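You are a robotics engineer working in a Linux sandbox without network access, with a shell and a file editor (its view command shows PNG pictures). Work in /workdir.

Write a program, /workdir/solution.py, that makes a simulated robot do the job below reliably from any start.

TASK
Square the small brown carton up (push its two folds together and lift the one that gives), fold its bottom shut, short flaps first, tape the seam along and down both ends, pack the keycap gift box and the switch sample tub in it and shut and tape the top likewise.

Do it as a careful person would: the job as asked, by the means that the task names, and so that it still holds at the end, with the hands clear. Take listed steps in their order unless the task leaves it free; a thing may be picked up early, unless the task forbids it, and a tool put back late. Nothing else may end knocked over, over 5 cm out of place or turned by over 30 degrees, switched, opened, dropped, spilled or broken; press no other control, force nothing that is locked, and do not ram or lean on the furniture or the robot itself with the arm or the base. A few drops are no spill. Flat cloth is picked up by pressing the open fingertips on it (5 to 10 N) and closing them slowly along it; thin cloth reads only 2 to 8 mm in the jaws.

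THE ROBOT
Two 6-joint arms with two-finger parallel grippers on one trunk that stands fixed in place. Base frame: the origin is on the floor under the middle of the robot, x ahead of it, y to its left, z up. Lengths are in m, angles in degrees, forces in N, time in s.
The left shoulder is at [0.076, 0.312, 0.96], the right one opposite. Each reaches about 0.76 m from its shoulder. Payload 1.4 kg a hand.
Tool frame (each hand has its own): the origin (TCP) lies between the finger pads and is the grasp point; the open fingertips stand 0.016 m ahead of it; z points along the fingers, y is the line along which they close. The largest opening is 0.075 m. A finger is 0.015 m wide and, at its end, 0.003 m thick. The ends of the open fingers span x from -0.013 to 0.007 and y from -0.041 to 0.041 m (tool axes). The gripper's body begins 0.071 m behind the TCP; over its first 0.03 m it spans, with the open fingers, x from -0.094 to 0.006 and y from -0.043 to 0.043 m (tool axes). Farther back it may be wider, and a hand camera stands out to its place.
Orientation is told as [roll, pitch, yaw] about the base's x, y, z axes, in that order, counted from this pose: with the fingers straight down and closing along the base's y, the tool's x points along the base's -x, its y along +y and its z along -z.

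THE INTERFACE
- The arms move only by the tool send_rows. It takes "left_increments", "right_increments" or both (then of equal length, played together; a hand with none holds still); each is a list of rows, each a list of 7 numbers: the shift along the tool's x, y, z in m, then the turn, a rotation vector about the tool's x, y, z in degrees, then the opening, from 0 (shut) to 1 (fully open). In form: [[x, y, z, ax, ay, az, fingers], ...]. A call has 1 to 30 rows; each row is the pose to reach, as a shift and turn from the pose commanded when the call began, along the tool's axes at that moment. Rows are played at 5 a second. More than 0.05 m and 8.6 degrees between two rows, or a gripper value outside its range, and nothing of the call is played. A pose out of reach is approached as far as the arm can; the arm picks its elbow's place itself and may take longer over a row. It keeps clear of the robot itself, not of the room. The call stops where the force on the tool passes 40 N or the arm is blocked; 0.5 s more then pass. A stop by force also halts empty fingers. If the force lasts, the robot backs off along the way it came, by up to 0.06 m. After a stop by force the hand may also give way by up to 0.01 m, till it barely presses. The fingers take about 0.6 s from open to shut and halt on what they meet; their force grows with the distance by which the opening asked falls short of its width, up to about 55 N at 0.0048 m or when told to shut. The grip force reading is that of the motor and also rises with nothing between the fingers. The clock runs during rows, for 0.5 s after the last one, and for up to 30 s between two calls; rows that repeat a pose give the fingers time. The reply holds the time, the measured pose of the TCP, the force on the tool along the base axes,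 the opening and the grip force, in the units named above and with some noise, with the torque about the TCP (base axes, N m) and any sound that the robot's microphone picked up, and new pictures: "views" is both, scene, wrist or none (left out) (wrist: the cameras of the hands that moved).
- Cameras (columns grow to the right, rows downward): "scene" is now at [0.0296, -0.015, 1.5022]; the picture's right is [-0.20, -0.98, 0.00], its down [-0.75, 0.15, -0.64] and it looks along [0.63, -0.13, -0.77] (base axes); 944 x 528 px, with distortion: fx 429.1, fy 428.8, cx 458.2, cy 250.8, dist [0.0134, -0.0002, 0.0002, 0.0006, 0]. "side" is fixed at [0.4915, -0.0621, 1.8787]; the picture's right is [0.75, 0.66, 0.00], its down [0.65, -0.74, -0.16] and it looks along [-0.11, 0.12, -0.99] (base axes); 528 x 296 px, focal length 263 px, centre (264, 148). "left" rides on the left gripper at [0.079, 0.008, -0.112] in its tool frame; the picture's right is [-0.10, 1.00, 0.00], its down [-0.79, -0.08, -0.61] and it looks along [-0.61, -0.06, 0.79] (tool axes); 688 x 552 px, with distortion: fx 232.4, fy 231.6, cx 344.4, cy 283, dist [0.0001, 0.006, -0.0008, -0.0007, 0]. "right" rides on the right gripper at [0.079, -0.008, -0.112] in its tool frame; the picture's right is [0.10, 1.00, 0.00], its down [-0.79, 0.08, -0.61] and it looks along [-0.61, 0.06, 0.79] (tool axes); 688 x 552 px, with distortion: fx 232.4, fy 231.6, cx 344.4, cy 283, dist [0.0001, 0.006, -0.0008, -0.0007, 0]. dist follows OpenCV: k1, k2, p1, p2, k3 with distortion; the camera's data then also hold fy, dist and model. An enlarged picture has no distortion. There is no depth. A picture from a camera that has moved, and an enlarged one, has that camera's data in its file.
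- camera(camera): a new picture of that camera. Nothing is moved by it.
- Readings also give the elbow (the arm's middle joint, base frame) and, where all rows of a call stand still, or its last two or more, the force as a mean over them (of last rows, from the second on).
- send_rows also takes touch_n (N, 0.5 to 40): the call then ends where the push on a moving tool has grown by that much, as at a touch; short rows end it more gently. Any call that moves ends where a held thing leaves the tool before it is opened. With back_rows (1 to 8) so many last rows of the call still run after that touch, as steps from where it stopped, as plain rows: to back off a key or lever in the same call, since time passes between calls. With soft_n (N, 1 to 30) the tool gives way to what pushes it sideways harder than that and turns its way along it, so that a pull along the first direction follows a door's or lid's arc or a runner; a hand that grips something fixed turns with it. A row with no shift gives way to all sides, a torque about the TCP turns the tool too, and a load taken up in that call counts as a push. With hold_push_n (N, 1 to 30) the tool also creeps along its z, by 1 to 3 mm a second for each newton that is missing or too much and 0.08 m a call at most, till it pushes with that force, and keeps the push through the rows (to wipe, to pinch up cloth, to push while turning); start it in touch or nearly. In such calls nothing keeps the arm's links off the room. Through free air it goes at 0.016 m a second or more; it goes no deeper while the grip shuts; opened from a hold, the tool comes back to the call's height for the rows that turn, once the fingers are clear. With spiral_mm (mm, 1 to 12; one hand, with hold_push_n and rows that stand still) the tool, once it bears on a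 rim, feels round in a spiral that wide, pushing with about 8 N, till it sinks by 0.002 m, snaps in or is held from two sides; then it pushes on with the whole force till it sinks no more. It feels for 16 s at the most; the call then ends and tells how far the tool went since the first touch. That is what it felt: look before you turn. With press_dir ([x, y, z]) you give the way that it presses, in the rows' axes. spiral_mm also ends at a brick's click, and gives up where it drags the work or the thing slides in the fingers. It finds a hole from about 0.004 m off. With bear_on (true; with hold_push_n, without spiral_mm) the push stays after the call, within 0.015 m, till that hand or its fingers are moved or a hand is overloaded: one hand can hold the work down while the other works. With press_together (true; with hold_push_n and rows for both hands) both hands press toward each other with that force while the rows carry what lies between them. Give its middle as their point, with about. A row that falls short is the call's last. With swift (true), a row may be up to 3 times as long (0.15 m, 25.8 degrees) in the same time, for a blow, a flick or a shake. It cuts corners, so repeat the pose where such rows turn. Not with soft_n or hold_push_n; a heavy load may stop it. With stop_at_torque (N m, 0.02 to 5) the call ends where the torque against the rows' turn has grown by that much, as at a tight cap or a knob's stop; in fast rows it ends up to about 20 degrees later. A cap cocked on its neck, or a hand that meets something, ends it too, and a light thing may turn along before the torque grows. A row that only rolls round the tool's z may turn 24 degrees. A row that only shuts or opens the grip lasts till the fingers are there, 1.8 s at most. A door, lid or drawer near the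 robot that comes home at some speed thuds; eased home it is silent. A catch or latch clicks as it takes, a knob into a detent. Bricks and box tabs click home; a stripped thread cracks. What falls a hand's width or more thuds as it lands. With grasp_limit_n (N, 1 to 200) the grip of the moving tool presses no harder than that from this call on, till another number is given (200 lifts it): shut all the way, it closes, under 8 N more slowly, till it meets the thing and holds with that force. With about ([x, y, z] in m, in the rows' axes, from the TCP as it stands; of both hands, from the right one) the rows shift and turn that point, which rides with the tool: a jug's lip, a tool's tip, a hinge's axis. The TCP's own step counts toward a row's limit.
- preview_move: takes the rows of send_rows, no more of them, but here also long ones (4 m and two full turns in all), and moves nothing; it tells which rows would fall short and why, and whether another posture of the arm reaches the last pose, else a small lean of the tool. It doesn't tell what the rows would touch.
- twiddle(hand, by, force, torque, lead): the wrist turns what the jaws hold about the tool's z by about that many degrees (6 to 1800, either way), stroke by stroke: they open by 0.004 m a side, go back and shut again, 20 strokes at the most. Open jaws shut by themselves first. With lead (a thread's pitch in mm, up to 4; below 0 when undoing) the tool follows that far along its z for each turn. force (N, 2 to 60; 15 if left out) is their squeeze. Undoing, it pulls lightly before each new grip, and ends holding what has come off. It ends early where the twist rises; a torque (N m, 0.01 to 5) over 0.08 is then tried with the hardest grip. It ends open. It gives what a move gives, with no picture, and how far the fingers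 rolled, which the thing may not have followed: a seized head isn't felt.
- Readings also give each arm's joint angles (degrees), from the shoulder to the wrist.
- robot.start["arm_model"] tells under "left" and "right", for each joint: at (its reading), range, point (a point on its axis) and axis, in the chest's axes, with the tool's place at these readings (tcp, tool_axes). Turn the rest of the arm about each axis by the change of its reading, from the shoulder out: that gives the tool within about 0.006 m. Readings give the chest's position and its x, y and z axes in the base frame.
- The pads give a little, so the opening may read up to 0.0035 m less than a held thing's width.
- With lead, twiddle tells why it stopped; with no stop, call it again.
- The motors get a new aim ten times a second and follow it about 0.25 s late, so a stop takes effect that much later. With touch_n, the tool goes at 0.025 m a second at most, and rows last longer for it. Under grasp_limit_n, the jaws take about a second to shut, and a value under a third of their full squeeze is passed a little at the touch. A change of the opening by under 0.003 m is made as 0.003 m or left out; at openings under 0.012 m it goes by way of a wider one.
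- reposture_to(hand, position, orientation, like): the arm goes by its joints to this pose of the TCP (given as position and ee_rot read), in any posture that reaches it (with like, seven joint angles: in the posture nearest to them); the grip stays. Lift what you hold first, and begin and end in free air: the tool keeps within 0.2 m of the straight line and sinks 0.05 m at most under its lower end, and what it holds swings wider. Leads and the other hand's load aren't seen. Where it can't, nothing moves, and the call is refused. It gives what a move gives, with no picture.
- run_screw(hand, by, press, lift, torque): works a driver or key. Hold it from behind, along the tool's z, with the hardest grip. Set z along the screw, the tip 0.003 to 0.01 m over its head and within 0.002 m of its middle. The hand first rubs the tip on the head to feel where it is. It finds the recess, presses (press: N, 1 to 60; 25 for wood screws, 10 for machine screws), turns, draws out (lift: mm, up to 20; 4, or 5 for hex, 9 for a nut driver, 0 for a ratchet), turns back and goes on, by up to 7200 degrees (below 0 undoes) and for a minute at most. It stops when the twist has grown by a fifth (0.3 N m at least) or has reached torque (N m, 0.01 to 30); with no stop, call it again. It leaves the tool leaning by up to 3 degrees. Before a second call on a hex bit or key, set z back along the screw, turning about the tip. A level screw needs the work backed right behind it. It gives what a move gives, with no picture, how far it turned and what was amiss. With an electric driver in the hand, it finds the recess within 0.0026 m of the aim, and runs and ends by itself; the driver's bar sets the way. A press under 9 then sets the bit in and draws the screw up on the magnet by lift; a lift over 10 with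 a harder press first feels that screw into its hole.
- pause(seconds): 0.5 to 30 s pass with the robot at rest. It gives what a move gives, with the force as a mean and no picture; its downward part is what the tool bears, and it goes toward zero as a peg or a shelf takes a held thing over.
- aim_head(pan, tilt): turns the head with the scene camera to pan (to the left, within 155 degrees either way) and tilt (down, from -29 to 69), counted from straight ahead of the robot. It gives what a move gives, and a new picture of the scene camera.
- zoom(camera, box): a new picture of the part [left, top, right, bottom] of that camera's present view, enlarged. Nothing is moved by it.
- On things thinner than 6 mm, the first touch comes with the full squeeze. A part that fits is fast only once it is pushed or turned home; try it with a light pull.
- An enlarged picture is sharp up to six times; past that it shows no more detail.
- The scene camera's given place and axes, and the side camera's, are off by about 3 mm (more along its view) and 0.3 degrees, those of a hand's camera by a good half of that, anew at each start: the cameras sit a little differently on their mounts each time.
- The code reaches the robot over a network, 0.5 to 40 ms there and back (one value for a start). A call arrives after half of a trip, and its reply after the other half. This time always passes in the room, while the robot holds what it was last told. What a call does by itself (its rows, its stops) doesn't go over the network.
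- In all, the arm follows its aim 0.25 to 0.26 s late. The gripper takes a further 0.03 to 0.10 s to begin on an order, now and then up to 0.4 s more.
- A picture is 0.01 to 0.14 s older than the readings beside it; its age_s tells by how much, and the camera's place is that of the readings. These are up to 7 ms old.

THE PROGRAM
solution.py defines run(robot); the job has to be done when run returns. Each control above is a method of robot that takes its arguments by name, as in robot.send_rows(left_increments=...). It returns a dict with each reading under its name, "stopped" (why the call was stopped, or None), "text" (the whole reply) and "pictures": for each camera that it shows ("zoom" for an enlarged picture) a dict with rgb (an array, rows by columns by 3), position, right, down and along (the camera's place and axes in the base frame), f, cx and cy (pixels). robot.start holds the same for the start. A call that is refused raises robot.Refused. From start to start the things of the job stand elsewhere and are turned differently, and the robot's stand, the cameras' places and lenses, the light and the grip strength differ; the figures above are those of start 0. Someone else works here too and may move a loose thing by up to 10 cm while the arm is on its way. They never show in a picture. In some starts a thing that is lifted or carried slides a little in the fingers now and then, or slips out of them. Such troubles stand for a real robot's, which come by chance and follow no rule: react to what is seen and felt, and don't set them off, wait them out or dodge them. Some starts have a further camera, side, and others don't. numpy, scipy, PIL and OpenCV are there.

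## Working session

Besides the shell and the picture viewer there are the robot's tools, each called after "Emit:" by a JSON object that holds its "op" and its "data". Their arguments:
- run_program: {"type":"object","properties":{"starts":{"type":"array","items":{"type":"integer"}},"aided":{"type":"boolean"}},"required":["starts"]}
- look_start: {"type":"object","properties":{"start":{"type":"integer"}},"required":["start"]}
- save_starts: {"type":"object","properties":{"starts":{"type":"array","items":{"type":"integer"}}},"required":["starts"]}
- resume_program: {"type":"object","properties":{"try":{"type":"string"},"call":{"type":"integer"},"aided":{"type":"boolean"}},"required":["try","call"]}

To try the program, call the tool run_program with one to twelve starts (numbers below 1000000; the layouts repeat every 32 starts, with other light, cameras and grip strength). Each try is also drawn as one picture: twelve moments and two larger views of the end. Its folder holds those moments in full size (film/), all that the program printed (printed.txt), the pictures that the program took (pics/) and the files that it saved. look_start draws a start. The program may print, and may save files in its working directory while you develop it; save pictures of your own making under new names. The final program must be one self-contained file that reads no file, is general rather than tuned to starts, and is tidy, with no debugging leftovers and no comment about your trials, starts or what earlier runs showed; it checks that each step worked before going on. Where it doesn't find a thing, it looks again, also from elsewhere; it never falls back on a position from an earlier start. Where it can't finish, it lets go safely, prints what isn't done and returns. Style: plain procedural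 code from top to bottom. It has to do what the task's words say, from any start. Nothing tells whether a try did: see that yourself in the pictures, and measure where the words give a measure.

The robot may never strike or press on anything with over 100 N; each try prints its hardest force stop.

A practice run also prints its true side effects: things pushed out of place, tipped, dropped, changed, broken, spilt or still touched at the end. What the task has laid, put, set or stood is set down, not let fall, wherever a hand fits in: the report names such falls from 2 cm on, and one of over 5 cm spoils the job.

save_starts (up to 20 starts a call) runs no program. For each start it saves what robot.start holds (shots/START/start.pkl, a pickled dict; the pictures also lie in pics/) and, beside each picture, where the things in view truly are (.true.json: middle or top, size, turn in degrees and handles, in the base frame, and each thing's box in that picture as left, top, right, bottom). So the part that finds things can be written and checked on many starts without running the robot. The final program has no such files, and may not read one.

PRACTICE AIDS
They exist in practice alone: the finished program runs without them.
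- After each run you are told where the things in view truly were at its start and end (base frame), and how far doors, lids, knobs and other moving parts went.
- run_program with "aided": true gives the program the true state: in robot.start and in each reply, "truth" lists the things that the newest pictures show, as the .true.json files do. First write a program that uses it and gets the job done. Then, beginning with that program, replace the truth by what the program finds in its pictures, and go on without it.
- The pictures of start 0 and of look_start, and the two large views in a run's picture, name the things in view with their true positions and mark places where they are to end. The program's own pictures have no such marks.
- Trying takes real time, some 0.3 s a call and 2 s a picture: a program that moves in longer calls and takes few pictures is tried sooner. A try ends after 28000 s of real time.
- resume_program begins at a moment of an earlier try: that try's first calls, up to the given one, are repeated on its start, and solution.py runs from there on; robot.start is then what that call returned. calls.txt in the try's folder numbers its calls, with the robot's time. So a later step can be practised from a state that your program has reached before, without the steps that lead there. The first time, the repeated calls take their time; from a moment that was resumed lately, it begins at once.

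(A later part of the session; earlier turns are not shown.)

View /workdir/runs/099_start101/film.png

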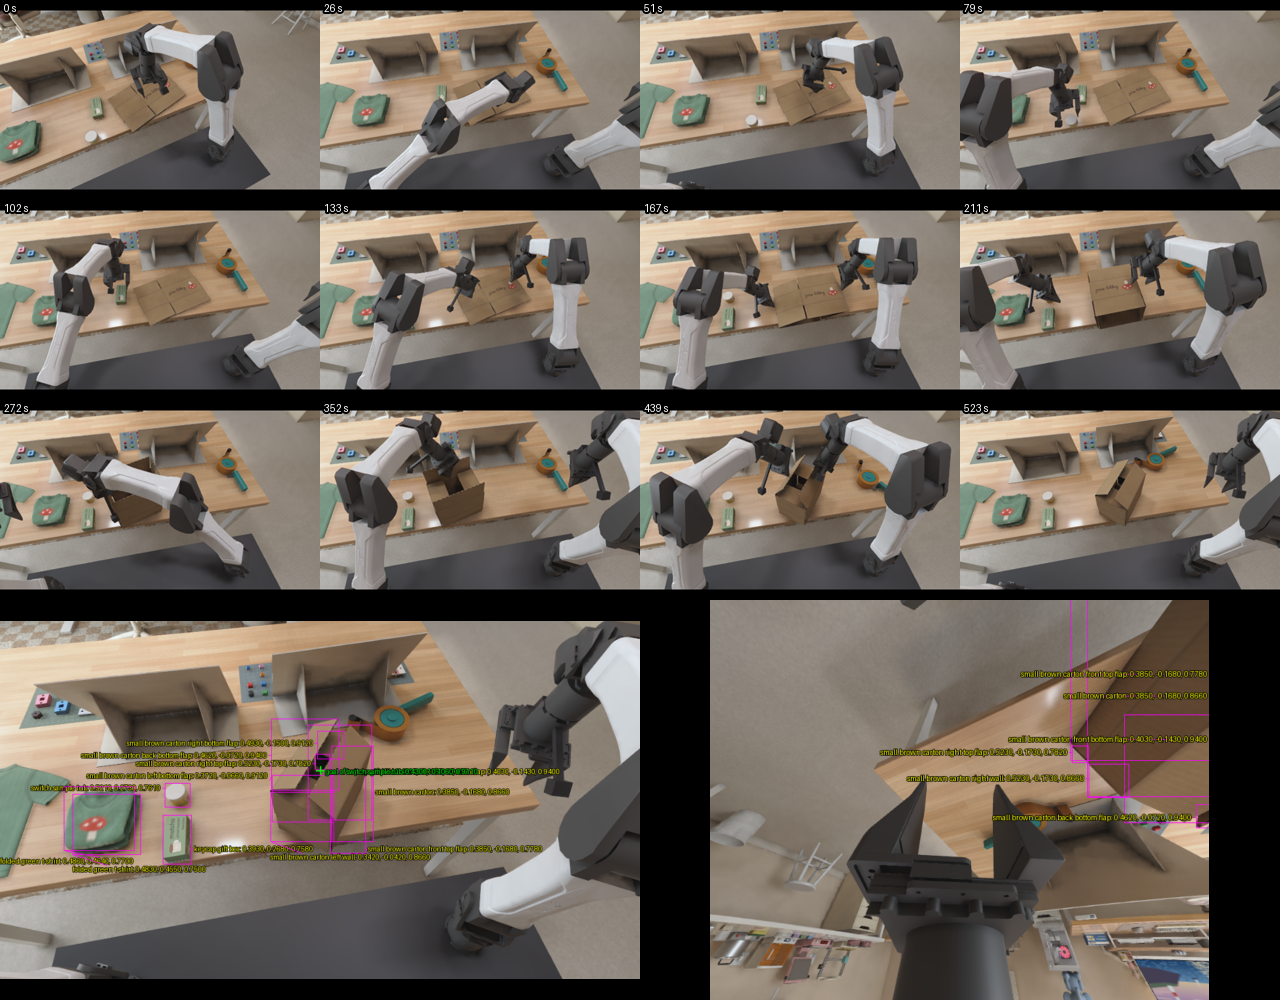

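```bash
cd /workdir; wc src/*.py; ls runs | tail -20
```

```text
  397  2206 15351 src/a_base.py
  397  3041 22378 src/b_vision.py
  543  3585 27412 src/c_steps.py
  342  2153 15901 src/d_tape.py
   94   449  3881 src/e_run.py
 1773 11434 84923 total
093_start63
093_start79
093_start88
094_start79
095_start79
096_start79
097_start79
098_start79
099_start100
099_start101
099_start102
099_start103
099_start104
099_start105
099_start106
099_start107
099_start108
099_start109
099_start110
099_start111
```

```bash
cd /workdir; cat src/d_tape.py
```

```text
# ---------------------------------------------------------------- the tape gun

# The grip for taping, in the gun's axes: the hand's camera is toward the roller.
GUN_GRIP, GUN_HAND = vec(-0.045, -0.0175, 0), rpy(0, -20, 0) @ rz(180)
GUN_WEIGHT, GUN_BALANCE = 3.6, vec(0.035, -0.003, 0)


def gun_pose(roller, G, force=0 * UP, weight=GUN_WEIGHT):
    """The right hand's pose that has the roller here, pushing with this force; G has the gun's axes."""
    return loaded('right', (roller + G @ (GUN_GRIP - ROLLER), G @ GUN_HAND, 0),
                  (weight * UP, roller + G @ (GUN_BALANCE - ROLLER)), (force, roller))


def on_gun(gun, point):
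    return at(gun, TABLE + SIZE['gun'][2] / 2) + rz(gun.yaw) @ point


def steering_grip(gun):
    """A grip with the hand's camera away from the roller, leaning so far and so far back that it reaches the gun's own place."""
    def grip(gun, k):
        return on_gun(gun, vec(-0.07 - 0.055 * k * k, -0.0175, -0.003)), rpy(0, -28 - 22 * k, gun.yaw), 0.6

    home = S.gun_home or gun
    return grip(gun, next((k for k in np.arange(0, 1, 0.1) if margin('right', grip(home, k), shifted(grip(home, k), 0.07 * UP)) > 8), 1))


def taping_grip(gun):
    return on_gun(gun, GUN_GRIP), rz(gun.yaw) @ GUN_HAND, 0.6


def grip_gun(grip_of):
    """Takes hold of the lying gun's handle, once the hand's camera has shown that it is still there."""
    def still_there(up):
        travel('right', shifted(grip_of(gun), up * UP))
        seen = sighting('gun', 'right') or sighting('gun')
        return seen is None or np.linalg.norm(on_gun(seen, ROLL) - on_gun(gun, ROLL)) < 0.025 and abs(seen.yaw - gun.yaw) < 18

    gun = find('gun')
    if not (still_there(0.07) and still_there(0.055)):
        stand_by('right')
        gun = find('gun')
        travel('right', shifted(grip_of(gun), 0.055 * UP))
    move({'right': [grip_of(gun)]}, step=0.015, touch_n=20)
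    shut_on('right', 'the tape gun', 200, 0.014, 0.026)
    return gun


def leave_gun():
    release('right', 0.6)
    move({'right': [shifted(aim_of('right'), back=0.07)]})


def steer_gun(gun, goal):
    """Slides the gun, held by its handle, over the table."""
    rolls = [on_gun(thing, ROLL) for thing in (gun, goal)]
    way = []
    for k in np.linspace(0, 1, 12):
        yaw = gun.yaw + k * (goal.yaw - gun.yaw)
        x, y, _ = rolls[0] + k * (rolls[1] - rolls[0]) - rz(yaw) @ ROLL
        way.append(shifted(steering_grip(changed(gun, x=x, y=y, yaw=yaw)), 0.003 * UP * (k < 1), opening=0))
    move({'right': way})
    S.things['gun'] = goal
    leave_gun()
    stand_by('right')
    gun = find('gun')
    check(apart(gun, goal) < 0.025 and abs(gun.yaw - goal.yaw) < 12, 'the tape gun did not come along')


def ready_gun():
    """Turns the gun on the table so that the hand can take it the way it is used."""
    def spare(gun):
        return margin('right', taping_grip(gun), shifted(taping_grip(gun), 0.09 * UP))

    def turned(yaw):
        x, y, _ = roll - rz(yaw) @ ROLL
        return changed(gun, x=x, y=y, yaw=yaw)

    if spare(find('gun')) > 7:
        return
    gun = grip_gun(steering_grip)
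    S.gun_home = S.gun_home or gun
    roll = vec(min(0.5, S.edge + 0.19), max(-0.52, on_gun(gun, ROLL)[1]), 0)
    steer_gun(gun, max(map(turned, range(30, 100, 5)), key=lambda goal: min(16, spare(goal), margin('right', steering_grip(goal))) - 0.01 * goal.yaw))


def hub_in_hand():
    """How far the right hand's camera sees the hub of the held gun's roll from its proper place, in the gun's axes."""
    picture, (p, R) = corrected('right', wrist_picture('right')), tool('right')
    G = R @ GUN_HAND.T
    hub = p + G @ (ROLL + 0.026 * UP - GUN_GRIP)
    grid = ground(np.arange(-0.06, 0.03, 0.0003), np.arange(-0.05, 0.05, 0.0003)) * vec(1, 1, 0)
    teal = cv2.remap(np.float32(picture['rgb'] @ vec(-1, 1, 0)), np.float32(project(picture, hub + grid @ G.T)), None, cv2.INTER_LINEAR)
    _, patches = cv2.connectedComponents(np.uint8(cv2.GaussianBlur(teal, (0, 0), 1.5) > 0.4 * np.percentile(teal, 75)))
    check(patches[200, 167], 'the tape gun has slipped in the hand')
    least, most = (end(grid[patches == patches[200, 167]], axis=0) for end in (np.min, np.max))
    radius, eye = (most[1] - least[1]) / 2, G.T @ (picture['position'] - hub)
    return eye + 0.0368 / radius * (least + vec(radius, radius, 0) - eye)


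def take_gun():
    gun = grip_gun(taping_grip)
    S.gun_home, S.hub = S.gun_home or gun, hub_in_hand()
    body = [(ROLLER + z * UP, 0.013) for z in (-0.018, 0.018)] + [(ROLL + 0.03 * heading(a), 0.027) for a in range(0, 360, 60)]
    body += [(vec(x, -0.0175, 0), 0.015) for x in (-0.14, -0.1)]
    take_along('right', 'gun', [np.r_[on_gun(gun, point), radius] for point, radius in body])
    move({'right': [gun_pose(on_gun(gun, ROLLER) + 0.08 * UP, rz(gun.yaw))]}, step=0.015)


def roller_slip():
    """How far the roller is from its proper place in the hand, given that the gun sags by turning between the pads."""
    hub = hub_in_hand()
    sag = (hub - S.hub)[2] / (ROLL - GUN_GRIP)[0]
    check(abs(sag) < 0.2 and abs(hub[0]) < 0.02, 'the tape gun has slipped in the hand')
    return vec(hub[0] + 0.026 * sag, 0, S.hub[2] + sag * (ROLLER - GUN_GRIP)[0])


def lay_gun_down():
    gun = S.things['gun']
    roller, G = on_gun(gun, ROLLER), rz(gun.yaw)
    travel('right', gun_pose(roller + 0.08 * UP, G), but=['gun'])
    move({'right': [gun_pose(roller + 0.012 * UP, G)]}, step=0.015)
    move({'right': [gun_pose(roller, G, weight=0)]}, step=0.004)
    leave_gun()


def put_gun_back():
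    steer_gun(grip_gun(steering_grip), S.gun_home)


def tape_seam(carton):
    """Rolls the tape up the right end, along the seam and down the left end, and cuts it there."""
    Q, top = rz(carton.yaw + 90), at(carton, hinge(carton, 'far')[0][2] + 0.002)
    end, bias, slip = 0.1255, np.zeros(3), np.zeros(3)

    def pose(x, z, tilt, force=(0, 0)):
        G = Q @ ry(tilt) @ np.array([[0, -1, 0], [0, 0, 1], [-1, 0, 0]])
        return gun_pose(top + Q @ (vec(x, 0, z) + bias) - G @ slip, G, Q @ vec(force[0], 0, force[1]))

    def roll_to(x, z, tilt, force=(0, 0), tries=1, near=0.005):
        """Brings the roller to x along the seam and z above the top, making up for what it trails; gives its true z."""
        free = vec(force[0] == 0, 1, force[1] == 0)
        for _ in range(tries):
            move({'right': [pose(x, z, tilt, force)]}, step=0.006, turn=3)
            p, R = tool('right')
            roller = Q.T @ (p + R @ GUN_HAND.T @ (ROLLER + slip - GUN_GRIP) - top)
            miss = free * (vec(x, 0, z) - roller)
            bias[:] = np.clip(bias + 0.6 * miss, -0.03, 0.03) * (0.5 + 0.5 * free)
            if abs(miss).max() < near:
                break
        return roller[2]

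    def tape_came(where):
        check('rip' in S.heard, f'no tape was laid {where}')
        S.heard = ''

    travel('right', pose(-end - 0.012, 0.03, 8), but=['gun'])
    slip = roller_slip()
    roll_to(-end - 0.012, 0.02, 5)
    roll_to(-end - 0.012, -0.055, 2, tries=2)
    S.heard = ''
    roll_to(-end, -0.055, 0, (5, 0))
    roll_to(-end, -0.02, 0, (5, 0))
    roll_to(-end, -0.012, 0, (1.2, 0))
    tape_came('on the first end')
    roll_to(-end, 0.014, 0, (0.6, 0), tries=4)
    roll_to(-0.1, 0.012, 0, (0, -0.7), tries=3, near=0.008)
    for x in (-0.085, -0.04, 0):
        roll_to(x, 0.012, 0, (0, -6))
    tape_came('on the seam')
    S.tape = 'begun'
    move({'left': [astride_seam(carton, 0.5, 0.012), shifted(astride_seam(carton, 0.3, 0.03), 0.03 * Q[:, 0])]}, step=0.01)
    travel('left', beside_seam(carton, 0.025), but=['gun'])
    move({'left': [beside_seam(carton, 0, 14)]}, step=0.008)
    seen, slip = sighting('carton', turn=4) or carton, roller_slip()
    if apart(seen, carton) < 0.012:
        top = at(seen, top[2])
    for x, tilt in ((0.04, 15), (0.07, 35), (0.09, 48)):
        roll_to(x, 0.012, tilt, (0, -6))
    roll_to(0.106, 0.012, 50, (0, -6), tries=2, near=0.004)
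    level = roll_to(0.108, 0.012, 50, (0, -2))
    tape_came("on the seam's second half")
    check(any(roll_to(end + beyond, 0, 50, (-0.5, -0.5)) < level - 0.005 for beyond in np.arange(0, 0.03, 0.005)), 'the roller does not get over the end')
    roll_to(end, level - 0.02, 50, (-1.5, 0), tries=3, near=0.003)
    # The tape rips off the roll once for each 2 cm; tilting the gun back then brings its blade onto the tape.
    for z in (level - 0.02, -0.03, -0.048, -0.058, -0.068):
        roll_to(end, z, 49, (-5, 0))
        if z < -0.04 and S.heard.count('rip') > 2:
            break
    laid, S.heard, tilt = 'rip' in S.heard, '', 47
    while laid and tilt > (35 if 'snap' in S.heard else 29):
        tilt -= 6
        roll_to(end, z - 0.01, tilt, (-5, 0))
    roll_to(end + 0.015, z - 0.01, tilt)
    move({'right': [pose(end + 0.018, -0.04, 40), pose(end + 0.018, 0.05, 35)]}, step=0.015)
    move({'left': [beside_seam(carton, 0.05)]}, step=0.01)
    check(laid, 'no tape was laid on the second end')
    check('snap' in S.heard, 'the tape was not cut')
    S.tape = 'cut'


def check_tape(carton):
    """The whole seam, and the left end below it, have to be of a deeper colour than the card beside them."""
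    top = at(carton, hinge(carton, 'far')[0][2] + 0.002)
    picture = scene_picture(top, 0.3)
    depth = colours(picture, 1.5)[..., 1:].sum(axis=2)

    def contrast(start, end):
        lines = np.array([np.linspace((x, *start), (x, *end), 21) for x in (-0.045, -0.005, 0.005, 0.045)])
        values = depth[lookup(depth, project(picture, top + lines @ rz(carton.yaw).T))]
        return values[1:3] - np.median(values[::3])

    check(np.percentile(contrast((-0.1, 0), (0.1, 0)), 15) > 0.22, 'the tape does not lie along the seam')
    check(contrast((0.1136, -0.027), (0.1136, -0.037)).mean() > 0.045 or S.tries > 1, 'the tape does not reach down the end')


def shut_and_tape():
    if S.tape != 'cut':
        ready_gun()
        hold_shut(slid_to(SimpleNamespace(**taping_place()), 0.025, 5) if S.tape else fold_long_flaps())
        take_gun()
        tape_seam(S.things['carton'])
        lay_gun_down()
    stand_by(*HANDS)
    S.tape = 'begun'
    check_tape(find('carton'))
    S.tape = None


# ---------------------------------------------------------------- turning the carton over

def on_end(hand, pivot, yaw, gap, roll=0, squeeze=0, weight=0):
    """Shut fingertips on an end wall, on the axis through the pivot, and rolled about that axis."""
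    lean, swing, turn = (-45, 42, -30) if hand == 'left' else (42, 50, 70)
    inward = -SIDE[hand] * heading(yaw + 90)
    tip = pivot - (0.1135 + gap) * inward
    R = leaned(hand, tip, axes(rz(yaw) @ ry(roll - swing) @ rx(lean) @ -UP, rz(yaw) @ ry(roll) @ vec(-1, 0, -0.3)) @ rz(turn), 8)
    return fingertips(hand, tip - 0.007 * np.sign(R[:, 0] @ inward) * R[:, 0], R, squeeze * inward + weight * UP)


def tip_over():
    """Lifts the carton between two fingertips, so that it swings round, and lays it down with its open end toward the robot."""
    make_room()
    goal = changed(S.things['carton'], x=work_place()['x'], y=-0.04, yaw=10)
    carton = slid_to(goal, 0.05, 12)
    start = at(carton, TABLE + 0.116) - 0.038 * heading(carton.yaw)
    end = vec(max(0.455, S.edge + 0.095), -0.03, TABLE + 0.118)
    high = end + vec(-0.07, -0.012, 0.057)

    def slack(pivot, yaw, roll):
        """How far the fingertips stand outside the places asked for."""
        return np.mean([(tool(hand)[0] - on_end(hand, pivot, yaw, gap, roll)[0]) @ heading(yaw + 90) * SIDE[hand] for hand in HANDS])

    def carry(*stages):
        move({hand: [on_end(hand, pivot, yaw, gap, roll, 8, 0.45) for pivot, yaw, roll in stages] for hand in HANDS}, step=0.005, turn=2.5)

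    for hand in HANDS:
        travel(hand, on_end(hand, start + 0.02 * UP, carton.yaw, 0.04))
    check_unmoved('carton')
    move({hand: [on_end(hand, start, carton.yaw, 0.012)] for hand in HANDS}, step=0.02)
    gap = 0
    for _ in range(5):
        move({hand: [on_end(hand, start, carton.yaw, gap, 0, 8)] for hand in HANDS}, step=0.005)
        gap += (outside := slack(start, carton.yaw, 0))
        if outside > -0.002:
            break
    check(gap > -0.015, 'the fingertips do not meet the carton')
    carry(*((start + vec(k, k, k**0.8) * (high - start), carton.yaw + k * (goal.yaw - carton.yaw), 55 * k) for k in np.linspace(0, 1, 8)))
    call('pause', seconds=2)
    pivot = high
    if slack(high, goal.yaw, 55) > -0.006:
        pivot = end
        carry(*((end + vec(k, k, k**0.7) * (high - end), goal.yaw, 55) for k in np.linspace(1, 0, 6)))
    move({hand: [on_end(hand, pivot, goal.yaw, 0.012, 55), on_end(hand, pivot + 0.03 * UP, goal.yaw, 0.05, 55)] for hand in HANDS}, step=0.008)
    x, y, _ = end + 0.01 * heading(goal.yaw)
    S.things['carton'] = lying = changed(goal, x=x, y=y, lying=True, sealed=True, shear=90, **dict.fromkeys(FLAPS, 0))
    stand_by(*HANDS)
    check(recognise(goal, lying).lying, 'the carton has not swung round')


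# ---------------------------------------------------------------- packing

def open_carton():
    return find('carton', **dict.fromkeys(FLAPS, (-20, 20)))


def leave_inside(way_in):
    release('left', 0.82)
    move({'left': [shifted(pose, opening=0.82) for pose in way_in[-3::-1]]}, step=0.015)
    stand_by('left')


def pack(name, spot, lean, dodge=0):
    """Sets an item on this spot of the carton's floor; the hand leans to pass between the flaps, and dodges what is inside."""
    drag_to(work_place())
    carton = open_carton()
    upright = (0, -4, 4), (0,) if name == 'tub' else (0, -4, 4)
    if best_grip(name, find(name), *upright)[0] < -50:
        set_aside(name)
    pick_up(name, *upright)
    place = at(carton, TABLE + 2 * BOARD + SIZE[name][2] - 0.012 + 0.026 * abs(sin(lean))) + rz(carton.yaw) @ spot

    def plan(turn):
        R = turn_by(-lean * heading(carton.yaw + 90)) @ rpy(0, 0, carton.yaw + turn)
        points = {back: place - back * R[:, 2] + dodge * (back < 0.04) * heading(carton.yaw) for back in (0.19, 0.12, 0.05, 0.03, 0.01, 0)}
        return [(p, leaned('left', p + 0.016 * R[:, 2], R, 10 + 40 * back), 0) for back, p in points.items()]

    S.way_in = poses = max(plan(90), plan(-90), key=lambda poses: margin('left', *poses))
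    travel('left', poses[0], but=[name])
    check_unmoved('carton')
    move({'left': poses[1:-1]}, step=0.012)
    move({'left': poses[-1:]}, step=0.004)
    check(holds('left'), f'the {name} has slipped out')
    check(tool('left')[0][2] < place[2] + 0.01, f'the {name} does not go down')
    del S.things[name]
    leave_inside(poses)


def pack_gift_box():
    """The gift box has to lie midway between the end walls, or a short flap can't swing past it."""
    spot = vec(0.035, 0.0015, 0)
    if 'gift box' in S.things:
        pack('gift box', spot, 12)
    for shifts in range(3):
        carton = open_carton()
        x, y, _ = at(carton, 0) + rz(carton.yaw) @ spot
        box = seen_inside(carton, 'gift box', SimpleNamespace(x=x, y=y, yaw=carton.yaw + 90))
        check(box or S.tries > 1, 'the gift box is not to be seen in the carton')
        short, miss, _ = vec(x - box.x, y - box.y, 0) @ rz(carton.yaw) if box else 0 * UP
        if short < 0.005 and abs(miss) < 0.003 or shifts + S.tries > 2:
            return
        way_in = [shifted(pose, min(0.004, 0.002 - short) * heading(carton.yaw), opening=0.88) for pose in S.way_in]
        travel('left', way_in[0])
        move({'left': way_in[1:]}, step=0.012, touch_n=20)
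        shut_on('left', 'the gift box', 10, 0.045, 0.06)
        S.way_in = [shifted(pose, np.clip(miss, -0.012, 0.012) * heading(carton.yaw + 90)) for pose in S.way_in]
        move({'left': [shifted(S.way_in[-1], 0.004 * UP), S.way_in[-1]]}, step=0.003)
        leave_inside(S.way_in)


def pack_tub():
    if 'tub' in S.things:
        pack('tub', vec(-0.028, 0, 0), -3, -0.006 - 0.003 * S.tries)
```

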